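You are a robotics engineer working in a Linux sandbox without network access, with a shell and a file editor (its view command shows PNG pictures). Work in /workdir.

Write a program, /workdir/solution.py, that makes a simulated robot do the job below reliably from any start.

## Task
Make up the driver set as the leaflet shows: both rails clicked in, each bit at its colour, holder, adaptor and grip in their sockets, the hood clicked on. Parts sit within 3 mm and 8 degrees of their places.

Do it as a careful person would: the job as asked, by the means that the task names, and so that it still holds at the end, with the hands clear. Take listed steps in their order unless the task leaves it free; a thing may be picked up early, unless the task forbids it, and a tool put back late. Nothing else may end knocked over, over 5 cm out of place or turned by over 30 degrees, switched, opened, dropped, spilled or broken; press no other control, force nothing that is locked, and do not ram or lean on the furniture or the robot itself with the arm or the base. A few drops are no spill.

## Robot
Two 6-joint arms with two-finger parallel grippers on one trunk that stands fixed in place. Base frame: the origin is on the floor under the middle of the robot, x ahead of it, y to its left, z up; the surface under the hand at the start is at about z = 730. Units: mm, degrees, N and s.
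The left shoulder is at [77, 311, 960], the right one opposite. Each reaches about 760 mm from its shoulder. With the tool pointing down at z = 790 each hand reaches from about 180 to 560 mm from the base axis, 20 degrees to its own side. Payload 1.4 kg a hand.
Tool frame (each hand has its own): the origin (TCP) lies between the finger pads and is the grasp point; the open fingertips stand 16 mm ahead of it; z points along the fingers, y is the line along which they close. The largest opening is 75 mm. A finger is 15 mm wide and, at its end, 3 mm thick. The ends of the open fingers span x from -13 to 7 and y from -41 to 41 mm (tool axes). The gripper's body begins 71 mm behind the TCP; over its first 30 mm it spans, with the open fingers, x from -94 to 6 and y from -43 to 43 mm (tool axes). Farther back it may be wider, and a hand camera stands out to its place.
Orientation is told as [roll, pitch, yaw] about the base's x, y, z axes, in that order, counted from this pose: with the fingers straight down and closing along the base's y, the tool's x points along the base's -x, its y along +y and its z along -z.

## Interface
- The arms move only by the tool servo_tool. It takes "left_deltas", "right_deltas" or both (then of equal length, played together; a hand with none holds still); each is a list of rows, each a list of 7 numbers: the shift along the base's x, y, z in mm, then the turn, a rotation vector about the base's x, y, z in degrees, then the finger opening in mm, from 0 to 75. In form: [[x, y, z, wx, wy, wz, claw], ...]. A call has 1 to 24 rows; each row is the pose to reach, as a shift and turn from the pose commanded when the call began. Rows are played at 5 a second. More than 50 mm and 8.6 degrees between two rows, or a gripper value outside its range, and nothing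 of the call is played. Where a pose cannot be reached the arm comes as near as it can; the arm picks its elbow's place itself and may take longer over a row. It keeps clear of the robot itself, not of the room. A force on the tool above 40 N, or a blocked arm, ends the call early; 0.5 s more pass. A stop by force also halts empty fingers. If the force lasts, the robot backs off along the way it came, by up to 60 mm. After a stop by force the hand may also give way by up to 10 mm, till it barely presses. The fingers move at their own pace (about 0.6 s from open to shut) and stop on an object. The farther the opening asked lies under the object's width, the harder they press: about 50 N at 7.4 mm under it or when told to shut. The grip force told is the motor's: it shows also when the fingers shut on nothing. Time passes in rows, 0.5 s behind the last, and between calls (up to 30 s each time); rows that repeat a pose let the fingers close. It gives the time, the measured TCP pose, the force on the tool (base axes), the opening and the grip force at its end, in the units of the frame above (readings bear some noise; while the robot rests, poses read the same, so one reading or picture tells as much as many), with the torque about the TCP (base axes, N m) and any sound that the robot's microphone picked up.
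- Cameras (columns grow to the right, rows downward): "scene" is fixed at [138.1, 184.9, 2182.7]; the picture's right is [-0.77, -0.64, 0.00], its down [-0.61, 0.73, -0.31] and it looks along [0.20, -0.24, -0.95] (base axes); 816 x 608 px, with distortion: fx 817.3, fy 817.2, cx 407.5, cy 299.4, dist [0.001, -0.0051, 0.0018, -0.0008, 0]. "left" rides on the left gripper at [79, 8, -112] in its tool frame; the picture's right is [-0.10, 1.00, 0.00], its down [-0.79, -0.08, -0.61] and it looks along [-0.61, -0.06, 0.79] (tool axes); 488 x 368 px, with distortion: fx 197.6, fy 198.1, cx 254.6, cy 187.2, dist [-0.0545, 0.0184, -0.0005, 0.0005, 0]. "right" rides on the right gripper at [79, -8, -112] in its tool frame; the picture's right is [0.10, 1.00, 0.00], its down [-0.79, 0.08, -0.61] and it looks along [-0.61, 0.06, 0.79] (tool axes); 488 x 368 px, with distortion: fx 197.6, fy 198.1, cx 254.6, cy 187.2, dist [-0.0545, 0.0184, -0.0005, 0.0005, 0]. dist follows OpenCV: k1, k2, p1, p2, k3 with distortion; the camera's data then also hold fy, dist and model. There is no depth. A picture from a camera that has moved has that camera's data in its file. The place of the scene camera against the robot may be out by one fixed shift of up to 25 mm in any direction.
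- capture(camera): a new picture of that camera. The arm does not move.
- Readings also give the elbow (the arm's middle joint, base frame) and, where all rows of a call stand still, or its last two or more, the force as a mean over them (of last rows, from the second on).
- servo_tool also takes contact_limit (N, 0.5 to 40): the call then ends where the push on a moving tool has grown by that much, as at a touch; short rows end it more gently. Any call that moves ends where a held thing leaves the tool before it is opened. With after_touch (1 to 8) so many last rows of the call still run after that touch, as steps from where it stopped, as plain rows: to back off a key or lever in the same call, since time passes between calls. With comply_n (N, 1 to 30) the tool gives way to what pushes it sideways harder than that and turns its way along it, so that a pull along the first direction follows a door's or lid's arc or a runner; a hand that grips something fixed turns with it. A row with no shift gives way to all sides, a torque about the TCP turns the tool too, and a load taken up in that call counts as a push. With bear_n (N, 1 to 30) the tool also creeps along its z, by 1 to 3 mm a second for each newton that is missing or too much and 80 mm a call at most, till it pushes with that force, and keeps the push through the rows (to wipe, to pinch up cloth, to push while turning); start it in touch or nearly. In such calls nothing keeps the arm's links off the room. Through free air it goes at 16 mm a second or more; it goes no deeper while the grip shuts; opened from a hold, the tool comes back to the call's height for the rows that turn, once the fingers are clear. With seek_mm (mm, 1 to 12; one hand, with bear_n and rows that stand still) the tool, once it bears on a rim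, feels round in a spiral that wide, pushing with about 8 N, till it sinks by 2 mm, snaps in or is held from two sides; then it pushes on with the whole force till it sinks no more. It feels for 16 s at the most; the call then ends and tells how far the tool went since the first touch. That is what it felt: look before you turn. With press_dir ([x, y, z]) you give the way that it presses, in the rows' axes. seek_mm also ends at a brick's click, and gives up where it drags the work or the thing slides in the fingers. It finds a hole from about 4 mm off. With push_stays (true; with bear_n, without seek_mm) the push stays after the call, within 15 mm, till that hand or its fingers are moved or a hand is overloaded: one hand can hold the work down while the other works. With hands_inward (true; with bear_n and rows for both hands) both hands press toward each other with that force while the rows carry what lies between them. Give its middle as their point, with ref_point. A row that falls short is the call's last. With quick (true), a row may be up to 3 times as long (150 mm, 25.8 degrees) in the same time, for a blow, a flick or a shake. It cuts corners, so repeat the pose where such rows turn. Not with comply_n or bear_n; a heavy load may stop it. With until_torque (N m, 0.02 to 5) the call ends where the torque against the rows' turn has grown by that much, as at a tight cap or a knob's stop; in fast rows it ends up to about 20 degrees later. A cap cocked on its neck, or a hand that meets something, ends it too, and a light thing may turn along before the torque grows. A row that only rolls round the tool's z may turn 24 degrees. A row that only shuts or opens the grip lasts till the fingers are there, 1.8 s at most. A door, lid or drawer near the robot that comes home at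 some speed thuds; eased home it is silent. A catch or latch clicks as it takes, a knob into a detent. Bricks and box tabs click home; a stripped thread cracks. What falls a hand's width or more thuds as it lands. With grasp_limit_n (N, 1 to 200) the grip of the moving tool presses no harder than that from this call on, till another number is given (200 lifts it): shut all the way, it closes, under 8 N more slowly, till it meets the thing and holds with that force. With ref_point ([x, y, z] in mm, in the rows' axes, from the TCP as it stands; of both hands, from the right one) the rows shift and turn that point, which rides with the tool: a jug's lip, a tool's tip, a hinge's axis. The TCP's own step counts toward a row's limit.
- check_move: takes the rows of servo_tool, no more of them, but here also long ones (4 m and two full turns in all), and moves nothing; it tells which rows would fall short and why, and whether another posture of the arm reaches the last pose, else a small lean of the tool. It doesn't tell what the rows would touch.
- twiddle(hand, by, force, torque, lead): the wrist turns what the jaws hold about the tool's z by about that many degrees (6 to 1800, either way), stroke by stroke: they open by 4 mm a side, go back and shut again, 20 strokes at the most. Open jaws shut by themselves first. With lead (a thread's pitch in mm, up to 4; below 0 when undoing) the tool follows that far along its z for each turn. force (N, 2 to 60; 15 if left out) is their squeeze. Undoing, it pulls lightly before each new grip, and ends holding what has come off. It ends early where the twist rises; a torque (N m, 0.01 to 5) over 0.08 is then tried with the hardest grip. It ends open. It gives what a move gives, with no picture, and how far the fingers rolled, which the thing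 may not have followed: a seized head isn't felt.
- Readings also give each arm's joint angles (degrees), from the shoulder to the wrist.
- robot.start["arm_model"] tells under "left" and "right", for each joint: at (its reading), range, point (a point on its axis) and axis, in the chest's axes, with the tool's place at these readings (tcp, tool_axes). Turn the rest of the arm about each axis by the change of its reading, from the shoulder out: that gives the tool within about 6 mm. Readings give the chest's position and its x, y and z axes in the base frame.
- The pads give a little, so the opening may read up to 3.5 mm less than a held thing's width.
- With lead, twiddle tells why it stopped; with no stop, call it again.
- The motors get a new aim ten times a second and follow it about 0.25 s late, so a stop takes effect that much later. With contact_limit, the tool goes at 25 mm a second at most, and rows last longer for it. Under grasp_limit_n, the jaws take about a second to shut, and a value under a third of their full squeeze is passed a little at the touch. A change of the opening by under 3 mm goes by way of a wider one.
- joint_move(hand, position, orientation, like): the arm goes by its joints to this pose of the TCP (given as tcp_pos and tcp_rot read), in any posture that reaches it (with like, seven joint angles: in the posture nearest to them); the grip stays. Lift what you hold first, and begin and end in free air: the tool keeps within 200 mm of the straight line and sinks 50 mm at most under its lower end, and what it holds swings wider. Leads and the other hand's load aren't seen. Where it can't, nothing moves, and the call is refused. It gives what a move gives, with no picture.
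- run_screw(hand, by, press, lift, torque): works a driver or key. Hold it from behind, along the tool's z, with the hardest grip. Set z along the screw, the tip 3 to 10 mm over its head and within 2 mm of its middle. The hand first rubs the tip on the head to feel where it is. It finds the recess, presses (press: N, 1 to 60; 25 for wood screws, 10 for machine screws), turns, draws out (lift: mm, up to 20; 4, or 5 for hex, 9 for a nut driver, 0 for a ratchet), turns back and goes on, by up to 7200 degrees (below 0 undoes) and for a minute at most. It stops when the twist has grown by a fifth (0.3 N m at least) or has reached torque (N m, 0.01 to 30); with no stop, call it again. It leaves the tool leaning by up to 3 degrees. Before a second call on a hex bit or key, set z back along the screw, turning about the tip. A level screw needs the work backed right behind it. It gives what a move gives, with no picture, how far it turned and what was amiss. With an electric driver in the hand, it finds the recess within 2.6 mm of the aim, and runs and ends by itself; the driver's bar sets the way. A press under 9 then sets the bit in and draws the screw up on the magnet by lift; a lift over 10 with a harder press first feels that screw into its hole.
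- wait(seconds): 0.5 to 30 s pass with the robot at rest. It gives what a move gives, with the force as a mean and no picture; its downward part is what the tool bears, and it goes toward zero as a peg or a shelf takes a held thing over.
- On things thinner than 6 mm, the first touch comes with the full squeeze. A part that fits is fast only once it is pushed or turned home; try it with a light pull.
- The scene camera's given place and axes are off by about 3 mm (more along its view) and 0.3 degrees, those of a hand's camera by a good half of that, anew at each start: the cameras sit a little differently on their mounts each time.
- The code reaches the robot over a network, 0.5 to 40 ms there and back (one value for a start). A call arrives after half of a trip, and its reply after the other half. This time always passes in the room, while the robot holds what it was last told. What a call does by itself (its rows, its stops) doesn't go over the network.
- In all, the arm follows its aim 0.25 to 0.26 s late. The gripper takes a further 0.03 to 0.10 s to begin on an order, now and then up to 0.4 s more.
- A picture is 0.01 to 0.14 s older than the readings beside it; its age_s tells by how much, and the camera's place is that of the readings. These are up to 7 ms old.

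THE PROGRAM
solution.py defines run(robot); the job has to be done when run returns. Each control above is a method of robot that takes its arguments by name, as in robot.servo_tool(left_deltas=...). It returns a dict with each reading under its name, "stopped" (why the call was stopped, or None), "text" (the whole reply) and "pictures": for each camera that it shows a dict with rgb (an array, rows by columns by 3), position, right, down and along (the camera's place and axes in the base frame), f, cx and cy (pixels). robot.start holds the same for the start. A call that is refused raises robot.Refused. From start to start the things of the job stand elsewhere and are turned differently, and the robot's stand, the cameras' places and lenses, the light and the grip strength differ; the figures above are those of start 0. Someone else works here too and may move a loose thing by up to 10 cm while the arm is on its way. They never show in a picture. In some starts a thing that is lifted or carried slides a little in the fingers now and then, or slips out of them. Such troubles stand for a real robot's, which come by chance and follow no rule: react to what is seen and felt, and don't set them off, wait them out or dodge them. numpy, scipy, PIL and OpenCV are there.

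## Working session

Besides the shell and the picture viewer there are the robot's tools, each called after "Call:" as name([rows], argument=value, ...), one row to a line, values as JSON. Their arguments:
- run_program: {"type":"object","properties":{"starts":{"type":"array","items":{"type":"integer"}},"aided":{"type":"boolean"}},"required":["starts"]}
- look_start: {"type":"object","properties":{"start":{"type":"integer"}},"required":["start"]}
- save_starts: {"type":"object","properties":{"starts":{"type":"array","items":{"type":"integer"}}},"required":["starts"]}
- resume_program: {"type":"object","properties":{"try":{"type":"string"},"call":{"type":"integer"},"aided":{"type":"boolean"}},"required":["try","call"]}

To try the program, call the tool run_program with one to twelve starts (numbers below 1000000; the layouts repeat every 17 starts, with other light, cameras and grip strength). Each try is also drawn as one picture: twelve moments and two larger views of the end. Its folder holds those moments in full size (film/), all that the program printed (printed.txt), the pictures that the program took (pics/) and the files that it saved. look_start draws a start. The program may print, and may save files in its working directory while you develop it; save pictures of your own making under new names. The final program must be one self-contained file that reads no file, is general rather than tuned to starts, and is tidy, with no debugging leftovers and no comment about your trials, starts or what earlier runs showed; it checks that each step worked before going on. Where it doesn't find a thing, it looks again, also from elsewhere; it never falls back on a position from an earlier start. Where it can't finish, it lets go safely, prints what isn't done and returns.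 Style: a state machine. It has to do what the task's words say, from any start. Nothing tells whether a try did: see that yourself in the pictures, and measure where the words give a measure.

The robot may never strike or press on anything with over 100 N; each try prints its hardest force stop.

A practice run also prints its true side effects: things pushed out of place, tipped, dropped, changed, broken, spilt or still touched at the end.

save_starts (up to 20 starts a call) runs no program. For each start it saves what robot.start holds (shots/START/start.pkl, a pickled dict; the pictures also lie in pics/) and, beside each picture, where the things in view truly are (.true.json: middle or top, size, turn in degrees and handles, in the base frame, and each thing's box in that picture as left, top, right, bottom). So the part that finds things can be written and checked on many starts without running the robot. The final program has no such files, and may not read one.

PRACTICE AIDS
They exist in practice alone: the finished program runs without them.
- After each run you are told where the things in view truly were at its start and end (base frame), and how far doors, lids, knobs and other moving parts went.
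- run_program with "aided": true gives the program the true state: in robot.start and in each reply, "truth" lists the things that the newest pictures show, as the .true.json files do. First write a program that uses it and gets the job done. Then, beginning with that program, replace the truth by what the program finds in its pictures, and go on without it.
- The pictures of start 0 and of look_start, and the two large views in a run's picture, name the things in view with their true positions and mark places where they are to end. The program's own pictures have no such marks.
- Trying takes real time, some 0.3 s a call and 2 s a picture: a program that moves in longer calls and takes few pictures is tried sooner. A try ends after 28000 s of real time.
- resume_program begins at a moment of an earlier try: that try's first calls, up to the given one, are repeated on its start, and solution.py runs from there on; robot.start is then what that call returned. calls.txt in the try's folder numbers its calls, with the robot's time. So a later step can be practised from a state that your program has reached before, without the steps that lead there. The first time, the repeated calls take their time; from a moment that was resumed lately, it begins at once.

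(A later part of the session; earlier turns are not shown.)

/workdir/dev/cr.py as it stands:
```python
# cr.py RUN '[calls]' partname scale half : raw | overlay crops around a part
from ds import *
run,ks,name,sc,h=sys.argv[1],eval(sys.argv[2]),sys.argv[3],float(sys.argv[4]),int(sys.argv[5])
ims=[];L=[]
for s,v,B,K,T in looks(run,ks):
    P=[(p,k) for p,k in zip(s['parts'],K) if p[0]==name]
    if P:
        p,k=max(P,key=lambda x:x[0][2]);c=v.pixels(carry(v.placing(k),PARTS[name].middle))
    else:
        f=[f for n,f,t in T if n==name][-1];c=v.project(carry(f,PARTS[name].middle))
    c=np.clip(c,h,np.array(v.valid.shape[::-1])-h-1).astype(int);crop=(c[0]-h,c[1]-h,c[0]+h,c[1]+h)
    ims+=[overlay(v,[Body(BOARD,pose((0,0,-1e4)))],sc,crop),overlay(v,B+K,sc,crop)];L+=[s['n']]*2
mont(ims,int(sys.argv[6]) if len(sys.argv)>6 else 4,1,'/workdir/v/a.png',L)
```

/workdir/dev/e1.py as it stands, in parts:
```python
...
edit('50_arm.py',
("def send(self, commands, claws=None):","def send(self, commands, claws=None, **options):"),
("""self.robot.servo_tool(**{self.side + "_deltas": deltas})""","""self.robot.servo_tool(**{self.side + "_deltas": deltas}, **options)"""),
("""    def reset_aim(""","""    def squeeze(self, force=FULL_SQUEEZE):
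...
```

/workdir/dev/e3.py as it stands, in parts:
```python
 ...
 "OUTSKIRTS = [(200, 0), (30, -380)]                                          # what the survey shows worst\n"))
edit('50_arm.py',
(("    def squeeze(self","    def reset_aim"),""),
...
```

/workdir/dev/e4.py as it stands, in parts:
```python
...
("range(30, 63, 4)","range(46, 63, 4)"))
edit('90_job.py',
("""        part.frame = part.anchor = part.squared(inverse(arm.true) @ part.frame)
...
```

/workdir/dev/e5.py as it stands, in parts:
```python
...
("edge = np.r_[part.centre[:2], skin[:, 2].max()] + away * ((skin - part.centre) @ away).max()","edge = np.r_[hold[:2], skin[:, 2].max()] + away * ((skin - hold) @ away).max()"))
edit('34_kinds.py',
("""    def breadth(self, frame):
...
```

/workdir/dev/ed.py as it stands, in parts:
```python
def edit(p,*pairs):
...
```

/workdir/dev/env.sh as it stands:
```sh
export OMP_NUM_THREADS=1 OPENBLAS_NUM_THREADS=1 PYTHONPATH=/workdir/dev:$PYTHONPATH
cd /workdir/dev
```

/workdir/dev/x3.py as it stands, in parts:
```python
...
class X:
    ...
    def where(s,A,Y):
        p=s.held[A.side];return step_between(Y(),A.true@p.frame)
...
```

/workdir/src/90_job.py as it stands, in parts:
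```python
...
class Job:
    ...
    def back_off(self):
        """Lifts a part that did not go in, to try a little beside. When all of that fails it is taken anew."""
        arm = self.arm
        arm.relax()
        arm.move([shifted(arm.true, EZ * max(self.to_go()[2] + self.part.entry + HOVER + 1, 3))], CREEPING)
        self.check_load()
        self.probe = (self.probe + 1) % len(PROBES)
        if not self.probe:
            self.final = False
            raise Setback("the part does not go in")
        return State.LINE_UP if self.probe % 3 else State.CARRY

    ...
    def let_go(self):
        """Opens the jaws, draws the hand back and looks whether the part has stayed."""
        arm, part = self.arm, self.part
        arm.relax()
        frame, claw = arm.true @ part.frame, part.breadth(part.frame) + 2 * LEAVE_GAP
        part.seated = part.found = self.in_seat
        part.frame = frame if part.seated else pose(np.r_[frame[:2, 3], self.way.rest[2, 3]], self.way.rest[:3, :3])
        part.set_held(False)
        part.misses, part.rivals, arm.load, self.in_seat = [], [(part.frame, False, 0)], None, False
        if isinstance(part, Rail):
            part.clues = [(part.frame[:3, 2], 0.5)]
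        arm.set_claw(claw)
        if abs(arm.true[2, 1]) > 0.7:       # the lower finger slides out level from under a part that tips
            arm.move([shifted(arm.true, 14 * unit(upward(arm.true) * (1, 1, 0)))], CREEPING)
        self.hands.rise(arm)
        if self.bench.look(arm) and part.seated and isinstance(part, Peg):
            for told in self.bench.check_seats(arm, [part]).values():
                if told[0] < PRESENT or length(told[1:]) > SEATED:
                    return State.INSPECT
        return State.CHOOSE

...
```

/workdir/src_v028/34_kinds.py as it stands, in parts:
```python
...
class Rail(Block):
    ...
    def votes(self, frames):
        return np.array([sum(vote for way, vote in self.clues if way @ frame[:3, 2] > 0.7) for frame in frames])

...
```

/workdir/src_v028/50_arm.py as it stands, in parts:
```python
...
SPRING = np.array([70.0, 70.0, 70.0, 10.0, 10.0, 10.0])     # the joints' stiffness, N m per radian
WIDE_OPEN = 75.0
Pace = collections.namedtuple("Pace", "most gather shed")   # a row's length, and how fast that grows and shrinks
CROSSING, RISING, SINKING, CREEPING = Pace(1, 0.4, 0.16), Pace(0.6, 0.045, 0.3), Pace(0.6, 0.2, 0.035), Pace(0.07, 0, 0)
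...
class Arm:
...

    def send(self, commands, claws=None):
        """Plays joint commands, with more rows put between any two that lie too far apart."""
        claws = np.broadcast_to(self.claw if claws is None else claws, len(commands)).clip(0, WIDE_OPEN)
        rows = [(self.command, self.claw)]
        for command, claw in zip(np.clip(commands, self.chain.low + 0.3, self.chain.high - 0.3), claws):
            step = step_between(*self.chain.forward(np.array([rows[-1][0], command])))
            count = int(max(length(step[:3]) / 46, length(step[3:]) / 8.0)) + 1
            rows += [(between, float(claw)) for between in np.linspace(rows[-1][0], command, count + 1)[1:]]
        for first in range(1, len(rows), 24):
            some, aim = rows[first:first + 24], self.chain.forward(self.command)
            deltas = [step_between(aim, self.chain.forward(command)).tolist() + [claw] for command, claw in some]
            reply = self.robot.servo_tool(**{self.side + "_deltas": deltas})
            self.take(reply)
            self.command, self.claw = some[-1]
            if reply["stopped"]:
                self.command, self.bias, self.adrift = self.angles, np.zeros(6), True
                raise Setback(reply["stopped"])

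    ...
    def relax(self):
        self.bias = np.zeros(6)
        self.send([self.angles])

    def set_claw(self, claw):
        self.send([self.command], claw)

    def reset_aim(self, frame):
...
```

```bash
cd /workdir; . dev/env.sh; python3 - <<'EOF'
from ed import edit
edit('50_arm.py',
('''    def send(self, commands, claws=None):''','''    def send(self, commands, claws=None, **options):'''),
('''self.robot.servo_tool(**{self.side + "_deltas": deltas})''','''self.robot.servo_tool(**{self.side + "_deltas": deltas}, **options)'''),
('''    def set_claw(self, claw):
        self.send([self.command], claw)
''','''    def set_claw(self, claw, squeeze=FULL_SQUEEZE):
        self.send([self.command], claw, grasp_limit_n=squeeze)
'''),
('''WIDE_OPEN = 75.0
''','''WIDE_OPEN, FULL_SQUEEZE, LIGHT_SQUEEZE = 75.0, 200, 2
'''))
edit('90_job.py',
('''        arm.relax()
        frame, claw =''','''        arm.relax()
        if not self.in_seat:                # pads that spring back from a full squeeze can flick a part over
            arm.set_claw(0, LIGHT_SQUEEZE)
        frame, claw ='''),
('''part.clues = [(part.frame[:3, 2], 0.5)]''','''part.clues = [(frame[:3, 2], 0.5)]'''))
edit('34_kinds.py',
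('''        return np.array([sum(vote for way, vote in self.clues if way @ frame[:3, 2] > 0.7) for frame in frames])''',
'''        ways, votes = np.reshape([way for way, _ in self.clues], (-1, 3)), [vote for _, vote in self.clues]
        agreement = np.array(frames)[:, :3, 2] @ ways.T
        return np.where(agreement > 0.4, agreement, 0) @ votes'''))
EOF
cat dev/ed.py; ./show.sh 030_start59 270 310 | grep -v -E 'align|trimmed' | head -60;  ./show.sh 030_start59 1 100 | grep -E 'rail' | head -50
```

```text
270 LET_GO rail left
275 found rail [99.3 -33.3 8.0] [.00 1.00 -.00] 1.33 .81 False False
275 face [-.04 1.00 .00] .55 .04
275 face [-.00 -.00 1.00] .62 .01
275 APPROACH rail left
275 pick right l28 t0 False [73.9]
279 doubt rail 78.00 .19
279 FIND rail right
279 SURVEY rail right
281 found rail [100.2 -35.3 8.0] [-.00 1.00 .00] 1.50 .67 False False
281 face [.00 .00 1.00] .86 .02
281 APPROACH rail right
281 pick right l27 t0 False [73.7]
283 doubt rail 77.00 .20
283 FIND rail right
283 SURVEY rail right
285 found rail [99.8 -35.6 8.0] [-.00 1.00 -.00] 1.49 .78 False False
285 face [.00 -.00 1.00] .78 .01
285 APPROACH rail right
285 pick right l27 t0 False [73.8]
287 doubt rail 78.00 .20
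287 FIND rail right
287 SURVEY rail right
289 SURVEY rail right
291 found rail [100.0 -34.5 7.1] [.00 .00 -1.00] 1.47 .82 False False
291 face [-.00 .00 1.00] .78 .03
291 APPROACH rail right
291 pick right l28 t0 False [73.7]
293 doubt rail 76.00 .20
293 FIND rail right
293 SURVEY rail right
295 FINISH rail right
296 END cpu 178 real 802
17 found rail [135.0 -39.5 7.0] [.00 -.00 1.00] 1.28 .96 False False
21 found rail [94.5 -246.0 8.0] [.00 1.00 -.00] 1.02 .68 False False
23 APPROACH rail None
25 doubt rail 174.00 .81
25 found rail [135.0 -37.9 7.0] [-.00 -.00 1.00] 1.36 .81 False False
25 GRASP rail right
35 CARRY rail right
38 slid rail [-1.41 .04 1.37 .01 .20 -.12] .68 .79 133.00 131.00
38 SET_DOWN rail right
41 LET_GO rail right
45 found rail [-66.0 20.5 7.0] [.00 -.00 1.00] 1.35 .61 False False
45 APPROACH rail right
47 doubt rail 127.00 .61
47 found rail [-66.0 20.8 7.0] [.00 -.00 1.00] 1.37 .61 False False
47 GRASP rail right
52 CARRY rail right
55 LINE_UP rail right
62 CLICK_IN rail right
64 LET_GO rail right
68 EXAMINE rail right
70 doubt rail 115.00 .20
70 FIND rail right
70 SURVEY rail right
72 SURVEY rail right
74 SURVEY rail right
76 SURVEY rail right
78 found rail [100.3 -228.6 7.9] [.00 -1.00 -.00] .87 .81 False False
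78 EXAMINE rail right
80 doubt rail 72.00 .14
80 FIND rail right
80 SURVEY rail right
82 SURVEY rail right
84 SURVEY rail right
86 SURVEY rail right
88 SURVEY rail right
90 SURVEY rail right
92 SURVEY rail right
94 SURVEY rail right
96 SURVEY rail right
98 SURVEY rail right
100 SURVEY rail rightcat: dev/ed.py: No such file or directory
```

```bash
cd /workdir; . dev/env.sh; git -C /workdir status >/dev/null 2>&1; grep -n "LIGHT_SQUEEZE" ../src/*.py | head; python3 cr.py 030_start59 '[279,281,21,78]' rail 4 55 4; cat ../src/36_finder.py
```

```text
../src/50_arm.py:14:WIDE_OPEN, FULL_SQUEEZE, LIGHT_SQUEEZE = 75.0, 200, 2
../src/90_job.py:340:            arm.set_claw(0, LIGHT_SQUEEZE)


# ---------------------------------------------------------------------------------------------
# Finding parts: first by colours that nothing known explains, then by their edges.
# ---------------------------------------------------------------------------------------------

SIGHT, CLOSE_SIGHT = 300.0, 250.0           # how far off a part is made out on open ground, and among other things
WORK_WIDTH = 490.0                          # to either side of the board's middle; other things stand beyond
LEANING_PLAY = np.array([2, 2, 1, 3, 3, 3])
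LENIENT = np.float32([0.7, 0.55, 0.55, 0.55])       # a part's colours are less sure than the background's


def tones(colours):
    """Colours as brightness and tint, scaled so that 1 is a plain difference."""
    colours = np.float32(colours) + 10
    total = colours.sum(-1, keepdims=True)
    return np.concatenate([np.log(total) / 0.4, colours / total / 0.035], -1)


def apart(these, those):
    gap = these - those
    return np.sqrt(np.einsum("...c,...c->...", gap, gap))


def colour_gain(view, bodies):
    """How the camera renders each colour, told by the board's wood."""
    grid = lattice(*(range(0, size, 6) for size in view.valid.shape[::-1]))[None]
    wood = view.inside(grid) & (np.abs(view.cast(bodies, grid)[0] - WOOD) < 1).all(-1)
    return np.median(view.read(grid)[wood], axis=0) / WOOD if wood.sum() > 30 else np.ones(3)


def presence(view, bodies, body, gain):
    """How much more the picture's colours are those of a body than those of what lies behind it."""
    pixels = view.project(carry(body.frame, body.shape.cloud))
    grid = lattice(*np.linspace(pixels.min(0), pixels.max(0), 25).T)[None]
    own, _, owner, trust = view.cast(bodies + [body], grid)
    mine = (owner == len(bodies)) & view.inside(grid) & (trust > 0.12)
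    shown, own, behind = (tones(colours[mine]) for colours in (view.read(grid) / gain, own, view.cast(bodies, grid)[0]))
    return np.sum(apart(shown, behind).clip(0, 3) - apart(shown * LENIENT, own * LENIENT).clip(0, 3)) / (len(own) + 1)


class Finder:
    """What one view shows besides the known bodies, of which the board is the first."""

    def __init__(self, view, bodies, ground):
        self.view, self.bodies, self.ground, self.top = view, list(bodies), ground, bodies[0].frame[2, 3]
        self.holes = bodies[0].frame @ level_poses([hole + (0,) for hole in RACK_HOLES + STAND_HOLES], [-90])
        rows, columns = view.valid.shape
        self.grid = np.stack(np.meshgrid(np.arange(0, columns, 2.0), np.arange(0, rows, 2.0)), -1)
        drawn, _, owner, _ = view.cast(bodies, self.grid)
        soft = cv2.GaussianBlur(view.image, (0, 0), 0.7)
        coarse, valid = soft[::2, ::2], view.valid[::2, ::2]
        gain = colour_gain(view, bodies)
        table = valid & (owner < 0) & (apart(tones(coarse / gain), tones(UNKNOWN)) < 2)
        if table.sum() > 300:
            drawn[owner < 0] = np.median(coarse[table], axis=0) / gain
        self.tones, self.unlikes = tones(soft / gain), {}
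        self.odd = apart(self.tones, tones(cv2.medianBlur(np.uint8(soft), 61) / gain))
        expected = tones(np.pad(drawn.repeat(2, 0).repeat(2, 1), ((2, 2), (2, 2), (0, 0)), "edge"))
        for down, right in itertools.product((0, 2, 4), repeat=2):
            self.odd = np.minimum(self.odd, apart(self.tones, expected[down:down + rows, right:right + columns]))
        self.open = view.valid & ~self.widened(np.isin(owner, [k for k, body in enumerate(bodies) if body.on_hand]))
        self.unexpected = self.odd.copy()
        self.odd[self.widened(np.isin(owner, [k for k, body in enumerate(bodies)
                                              if isinstance(body, Part) and body.shape.bulk == body.shape.pieces]))] = 0
        self.known = Edges(view, bodies, 2.0)
        offset, alike = self.known.match(view, 2.0)
        self.confirmed = (alike > 0.6) & (np.abs(offset) < 1.2)
        explained = np.zeros((rows, columns), np.uint8)
        explained[tuple(np.round(self.known.pixels[self.confirmed]).astype(int).T[::-1])] = 1
        self.rest = copy.copy(view)         # the view without the edges that are explained
        self.rest.blurred = {1.5: view.slopes(1.5) * (1 - cv2.dilate(explained, np.ones((5, 5))))[..., None]}

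    def widened(self, mask):
        """A mask on the coarse grid, as one on the picture with a small rim."""
        rows, columns = self.view.valid.shape
        return cv2.dilate(np.uint8(mask), np.ones((3, 3))).repeat(2, 0).repeat(2, 1)[:rows, :columns] > 0

    def unlike(self, colour):
        if tuple(colour) not in self.unlikes:
            self.unlikes[tuple(colour)] = apart(self.tones * LENIENT, tones(colour) * LENIENT).clip(0.6)
        return self.unlikes[tuple(colour)]

    def speaks_for(self, piece):
        """How much each pixel speaks for this piece. A thin red one shows only as a line of its tint."""
        if np.ptp(piece.corners, axis=0).min() < 2.5:
            line = cv2.morphologyEx(self.tones[..., 1] - self.tones[..., 2], cv2.MORPH_TOPHAT, np.ones((7, 7)))
            return cv2.dilate(3 * line * (self.odd > 0.25) - 1, np.ones((3, 3)))
        return np.minimum(self.odd, 2.5) - np.minimum(self.unlike(piece.colours[0]), self.unlike(piece.colours[-1]))

    def evidence(self, part):
        """Points inside the part, their pieces and weights, and each piece's picture of what speaks for it."""
        pieces = [piece for piece in part.shape.pieces if piece.trust > 0.5 and np.ptp(piece.corners, axis=0).min() > 1]
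        samples = [piece.samples() for piece in pieces]
        which = np.repeat(np.arange(len(pieces)), [len(points) for points in samples])
        weights = np.array([1.0 + (np.ptp(piece.corners, axis=0)[:2].min() > 11) for piece in pieces])[which]
        maps = np.clip([self.speaks_for(piece) for piece in pieces], -1, 1.5) * self.open
        return np.vstack(samples), which, weights / weights.sum(), maps

    def likeness(self, evidence, frames):
        """How well the colours fit the part at each frame, as far as it is in sight."""
        points, which, weights, maps = evidence
        pixels = self.view.pixels(carry_each(inverse(self.view.camera) @ frames, points))
        at = np.clip(pixels + 0.5, 0, np.float32(self.open.shape[::-1]) - 1).astype(np.int32)
        return maps[which, at[..., 1], at[..., 0]] @ weights / (self.open[at[..., 1], at[..., 0]] @ weights).clip(0.6)

    def guesses(self, part, evidence, floors):
        """The part in each of its rests at each pixel that has its colours."""
        points, which, weights, maps = evidence
        main = np.bincount(which, weights).argmax()
        anchor = points[which == main].mean(0)
        strength = cv2.blur(maps[main].clip(0), (5, 5))[::2, ::2]
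        rays = self.view.ground(self.grid, self.top + anchor[2] / 2) - self.view.camera[:3, 3]
        strength[(np.linalg.norm(rays, axis=-1) > SIGHT + 25) | (rays @ self.view.camera[:3, 2] < 0)] = 0
        pixels = self.grid[strength > max(0.15, np.sort(strength, axis=None)[-600])]
        for (rest, headings), (floor, within) in itertools.product(part.rests, floors):
            held = carry(rest, anchor)
            places = self.view.ground(pixels, self.top + floor + held[2]) - EZ * held[2]
            places = places[(np.abs(self.ground.under(places) - self.top - floor) < within)
                            & (np.abs(places[:, 1] - self.bodies[0].frame[1, 3]) < WORK_WIDTH)]
            for some in np.array_split(places, len(places) * len(headings) // 4000 + 1) if len(places) else []:
                yield level_poses(some, headings) @ shifted(rest, -held * (1, 1, 0))

    @staticmethod
    def around(part, frame, count, shift, spin):
        """Poses spread evenly about this one: shifted on the floor, along and across, and turned if that shows."""
        centre, shows = carry(frame, part.middle), np.ptp(part.rests[0][1]) > 0 or frame[2, 2] < 0.9
        steps = (2 * qmc.Halton(3, scramble=False).random(count) - 1) * (*np.broadcast_to(shift, 2), spin * shows)
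        turns = pose(centre) @ level_poses([(0, 0, 0)], steps[:, 2]) @ pose(-centre)
        return shifted(turns @ frame, steps * (1, 1, 0) @ turn(EZ * azimuth(frame[:, 0])).T)

    def leaning(self, part, frame):
        """The poses near this one in which the part would lean on uneven ground and that fit the edges best."""
        trial = Body(part.outline, frame)
        for count, shift, spin in ((110, 13, 14), (50, 4, 5)):
            level = nudged(trial.frame, np.r_[0, 0, 0, np.degrees(np.cross(trial.frame[:3, :3] @ frame[2, :3], EZ))])
            laid = np.array([self.ground.laid(part, some) for some in self.around(part, level, count, shift, spin)])
            laid = laid[laid[:, 2, :3] @ frame[2, :3] < 0.999]
            if not len(laid):
                return []
            trial.frame = laid[len(laid) // 2]
            sweep(self.rest, [trial], trial, np.concatenate([self.around(part, some, 20, shift / 4, spin / 4) for some in laid]), 1.5)
        return part.doubles(trial.frame)

    def drop(self, part, frame):
        """How far this pose is from one in which the part would rest."""
        return np.abs(np.diff(carry_each(np.array([frame, self.ground.laid(part, frame)]), part.shape.cloud)[..., 2], axis=0)).mean()

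    def settle(self, part, start, evidence, in_hole=False, askew=False):
        """Fits the part from this pose and tells the merit of the fit."""
        trial = Body(part.shape, start, LEANING_PLAY if askew else part.resting_play(start, 0.7 if in_hole else 3, 6))
        scene = [body.backdrop() for body in self.bodies] + [trial]
        if not in_hole:
            search(self.view, scene, trial, rounds=(2.0, 1.2))
        fit([self.view], scene, (2.5, 1.5))
        if askew and trial.match > 0.5:     # one view leaves its depth open: it is where it would rest
            ray = unit(carry(trial.frame, part.middle) - self.view.camera[:3, 3])
            trial.frame = min((shifted(trial.frame, ray * depth) for depth in range(-9, 16, 3)),
                              key=lambda frame: self.drop(part, frame))
            fit([self.view], scene, (2.5, 1.5))
        cloud, trial.centre = carry(trial.frame, part.shape.cloud), carry(trial.frame, part.middle)
        trial.in_hole, trial.askew, trial.rivals = in_hole, askew, []
        trial.among = not in_hole and self.ground.under(cloud[cloud[:, 2] < cloud[:, 2].min() + 5]).max() > self.top + 4
        trial.colour = self.likeness(evidence, trial.frame[None])[0]
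        drop = 0 if in_hole else self.drop(part, trial.frame)
        oddity = 0.08 * askew + 0.05 * (1 - start[2, 2]) + np.clip((drop - 1.5) / 10, 0, 0.45)
        trial.merit = trial.match + min(len(evidence[0]) / 50, 0.5) * np.clip(trial.colour, in_hole - 1, 1) - oddity
        trial.rank = trial.merit + 0.3 * np.log1p(trial.seen * trial.match) - 0.3 * askew
        trial.credible = self.credible(part, trial)
        return trial

    def credible(self, part, trial):
        """Whether the fit is good, near and in plain sight, and the edges that it would hide are hidden indeed."""
        cloud = carry(trial.frame, part.shape.cloud)
        pixels = np.clip(self.view.project(cloud) + 0.5, 0, np.array(self.open.shape[::-1]) - 1).astype(int)
        trial.sight = self.open[pixels[:, 1], pixels[:, 0]].mean()
        reach = length(cloud.mean(0) - self.view.camera[:3, 3])
        hidden = np.all([self.view.cast([trial], self.known.pixels + side * self.known.across)[2] == 0
                         for side in (-2, 2)], axis=0) if len(self.confirmed) else []
        trial.through = 0 if trial.in_hole else self.confirmed[hidden].sum() / (np.sum(hidden) + 4 + trial.seen / 10)
        trial.reach = reach  #D
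        if trial.among and (trial.through > 0.25 or reach > CLOSE_SIGHT or trial.seen < 20):
            return False
        return (trial.sight > 0.7 and (trial.through < 0.35 or trial.match > 0.8 or trial.merit > 1.1)
                and reach < SIGHT and trial.seen > 8 and trial.match > 0.25 + min(trial.seen, 100) / 300 and trial.merit > 0.7)

    def in_holes(self, part):
        """The best fit of a part in the holes of the racks, or of a block that has fallen in its own seat."""
        if not part.lead_in and (isinstance(part, Peg) or part.lost_at is None):
            return None
        holes = self.holes if part.lead_in else (self.bodies[1].frame @ part.seat)[None]
        evidence, near = self.evidence(part), self.view.inside(self.view.project(holes[:, :3, 3]))
        scores = np.where(near, self.likeness(evidence, holes), -9)
        enough = 0.2 if part.lead_in and len(evidence[0]) > 15 else -2          # few points tell nothing against it
        trials = [self.settle(part, hole, evidence, True) for hole in holes[scores > enough]]
        return max((trial for trial in trials if trial.credible), key=lambda trial: trial.merit, default=None)

    def candidates(self, part, evidence, anywhere):
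        """Poses at the places that have the part's colours, with a score for colours and edges."""
        batches = list(self.guesses(part, evidence, [(-BOARD_THICK, 2), (0, 4)] + [(9, 6)] * anywhere))
        if not batches:
            return
        frames, scores = np.concatenate(batches), np.concatenate([self.likeness(evidence, some) for some in batches])
        centres, others = carry_each(frames, [part.middle])[:, 0], [body.backdrop() for body in self.bodies[:2]]
        for _ in range(50 if anywhere else 20):
            k = scores.argmax()
            if scores[k] < 0.12:
                break
            trial = Body(part.outline, frames[k])
            for count, shift, spin in part.sweeps:
                edges = sweep(self.rest, others + [trial], trial, self.around(part, trial.frame, count, shift, spin), 1.5)
            yield edges + 0.25 * min(self.likeness(evidence, trial.frame[None])[0], 1), trial.frame
            alike = (np.abs(frames[:, 2, 2] - frames[k, 2, 2]) < 0.5) | isinstance(part, Block)
            scores[alike & (np.linalg.norm(centres - centres[k], axis=1) < 14)] = -1

    def fits_on_floors(self, part, evidence, anywhere):
        """Fits from the best candidates; near uneven ground also askew."""
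        ranked = sorted(self.candidates(part, evidence, anywhere), key=lambda pair: -pair[0])
        centres = carry_each(np.reshape([frame for _, frame in ranked], (-1, 4, 4)), [part.middle])
        twins = np.tril(np.linalg.norm(centres - centres[:, 0], axis=2) < 4, -1).any(1)
        for score, frame in list(itertools.compress(ranked, ~twins))[:6 if anywhere else 3]:
            if score < 0.6 * ranked[0][0]:
                break
            trials = [self.settle(part, start, evidence) for start in part.doubles(frame)]
            cloud = carry(frame, part.shape.cloud)
            floor = cloud[:, 2].min()
            around = self.ground.under(cloud[cloud[:, 2] < floor + 5, None] + lattice((-8, 0, 8), (-8, 0, 8), [0]))
            if np.abs(around - floor).max() > 4 and 0.3 < max(trial.match for trial in trials) < 0.85:
                trials += [self.settle(part, start, evidence, askew=True) for start in self.leaning(part, frame)]
            yield from trials

    def on_floors(self, part, anywhere=False):
        """The best fit of a part on the table or the board, or also on what stands there.
        Its rivals, the poses that fit nearly as well, are tried first in the next view, each with its handicap."""
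        if part.racked and not anywhere:
            return None
        evidence = self.evidence(part)
        trials = [self.settle(part, frame, evidence, askew=askew) for frame, askew, _ in part.rivals]
        for trial, (*_, handicap) in zip(trials, part.rivals):
            trial.rank += (0.6 - handicap) / 2
        if isinstance(part, Peg) and trials:
            trials += [self.settle(part, frame, evidence, askew=trials[0].askew)
                       for frame in part.doubles(trials[0].frame)[1:]]
        if not any(trial.credible and trial.match > 0.68 and not trial.askew for trial in trials):
            trials += self.fits_on_floors(part, evidence, anywhere)
        trials.sort(key=lambda trial: -trial.rank)
        best = next((trial for trial in trials if trial.credible and (anywhere or not trial.among)), None)
        near = [trial for trial in trials if best and length(trial.centre - best.centre) < 30]
        if not near or (near[0] is not best and length(step_between(near[0].frame, best.frame)) > 8):
            return None
        if isinstance(part, Peg) and trials[0].rank > near[0].rank + 0.25:
            return None
        for trial in near:
            if trial.rank > best.rank - 0.6 and len(best.rivals) < 8 and all(
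                    length(step_between(trial.frame, rival[0])) > 8 for rival in best.rivals):
                best.rivals.append((trial.frame, trial.askew, best.rank - trial.rank))
        return best

    def assign(self, parts, sought=None):
        """The parts that this view shows, each with its fit. The surest has the first claim to a place."""
        parts = list(parts)
        for spot in (self.in_holes, lambda part: self.on_floors(part, part is sought)):
            fits = {part: spot(part) for part in parts}
            while any(fits.values()):
                part = max((part for part in fits if fits[part]),
                           key=lambda part: fits[part].merit - part.refuted_at(fits[part].centre))
                best = fits.pop(part)
                parts.remove(part)
                yield part, best
                covered = self.widened(self.view.cast([best], self.grid)[2] == 0)
                self.odd[covered] = 0
                self.bodies.append(best)
                self.holes = self.holes[np.linalg.norm(self.holes[:, :3, 3] - best.frame[:3, 3], axis=1) > 4]
                for other, trial in fits.items():
                    if trial and covered[self.widened(self.view.cast([trial], self.grid)[2] == 0)].any():
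                        fits[other] = spot(other)
```

View /workdir/v/a.png

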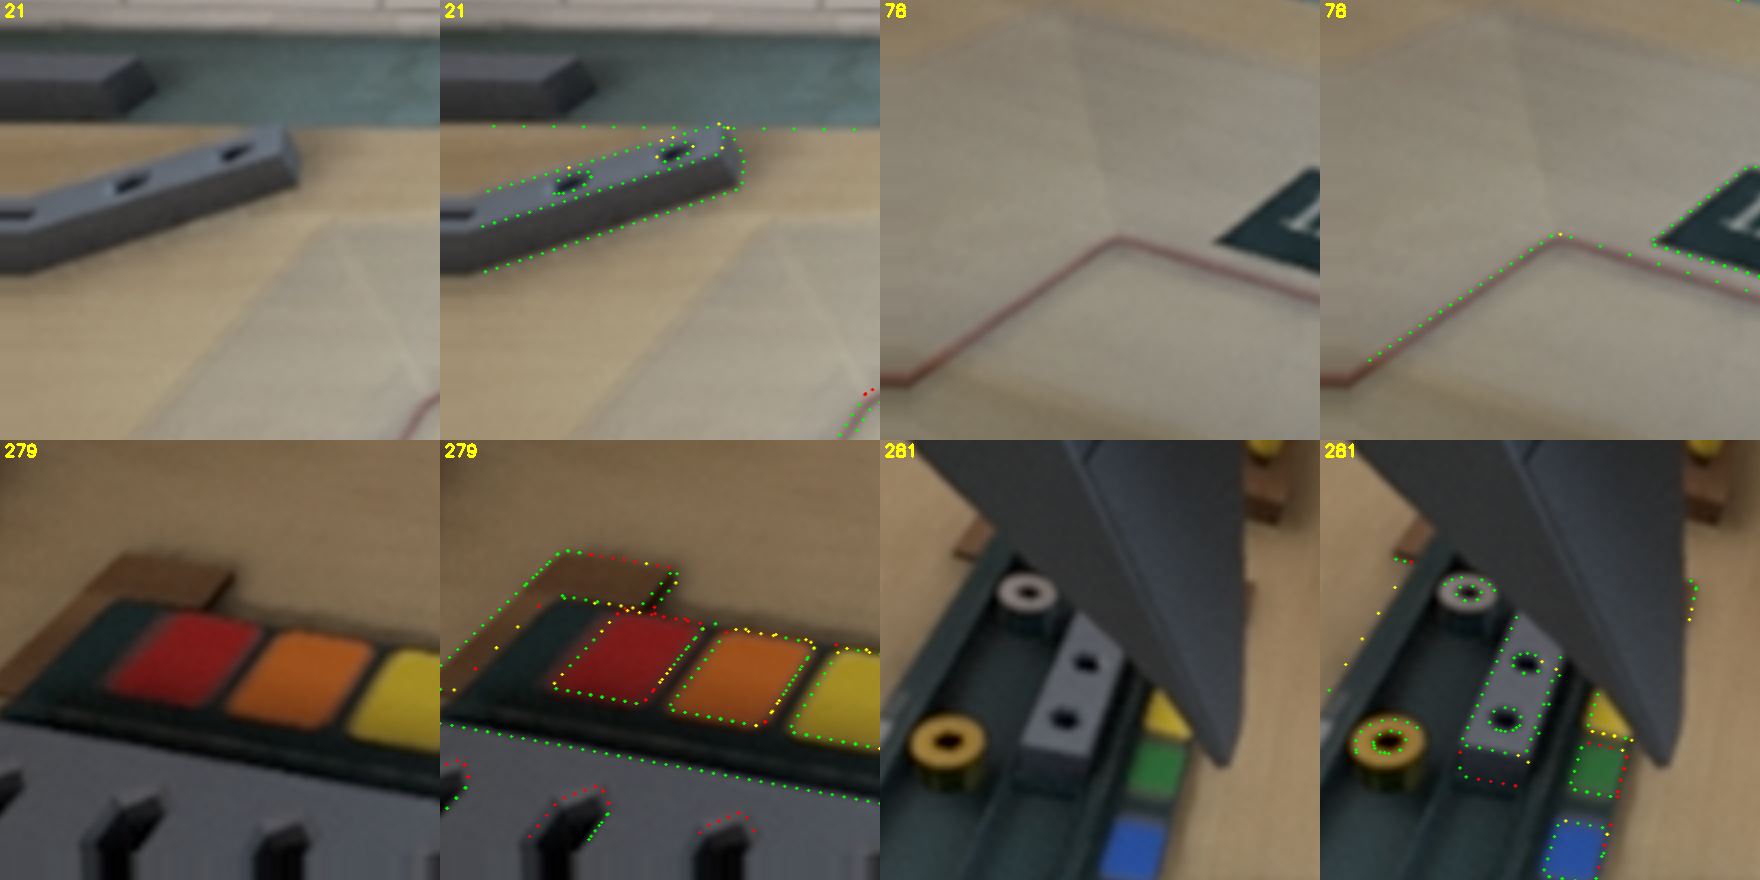

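```bash
cd /workdir; . dev/env.sh; python3 ds.py 030_start59 '[21,78,279,281]' 1.7 2
```

```text
(no output)
```

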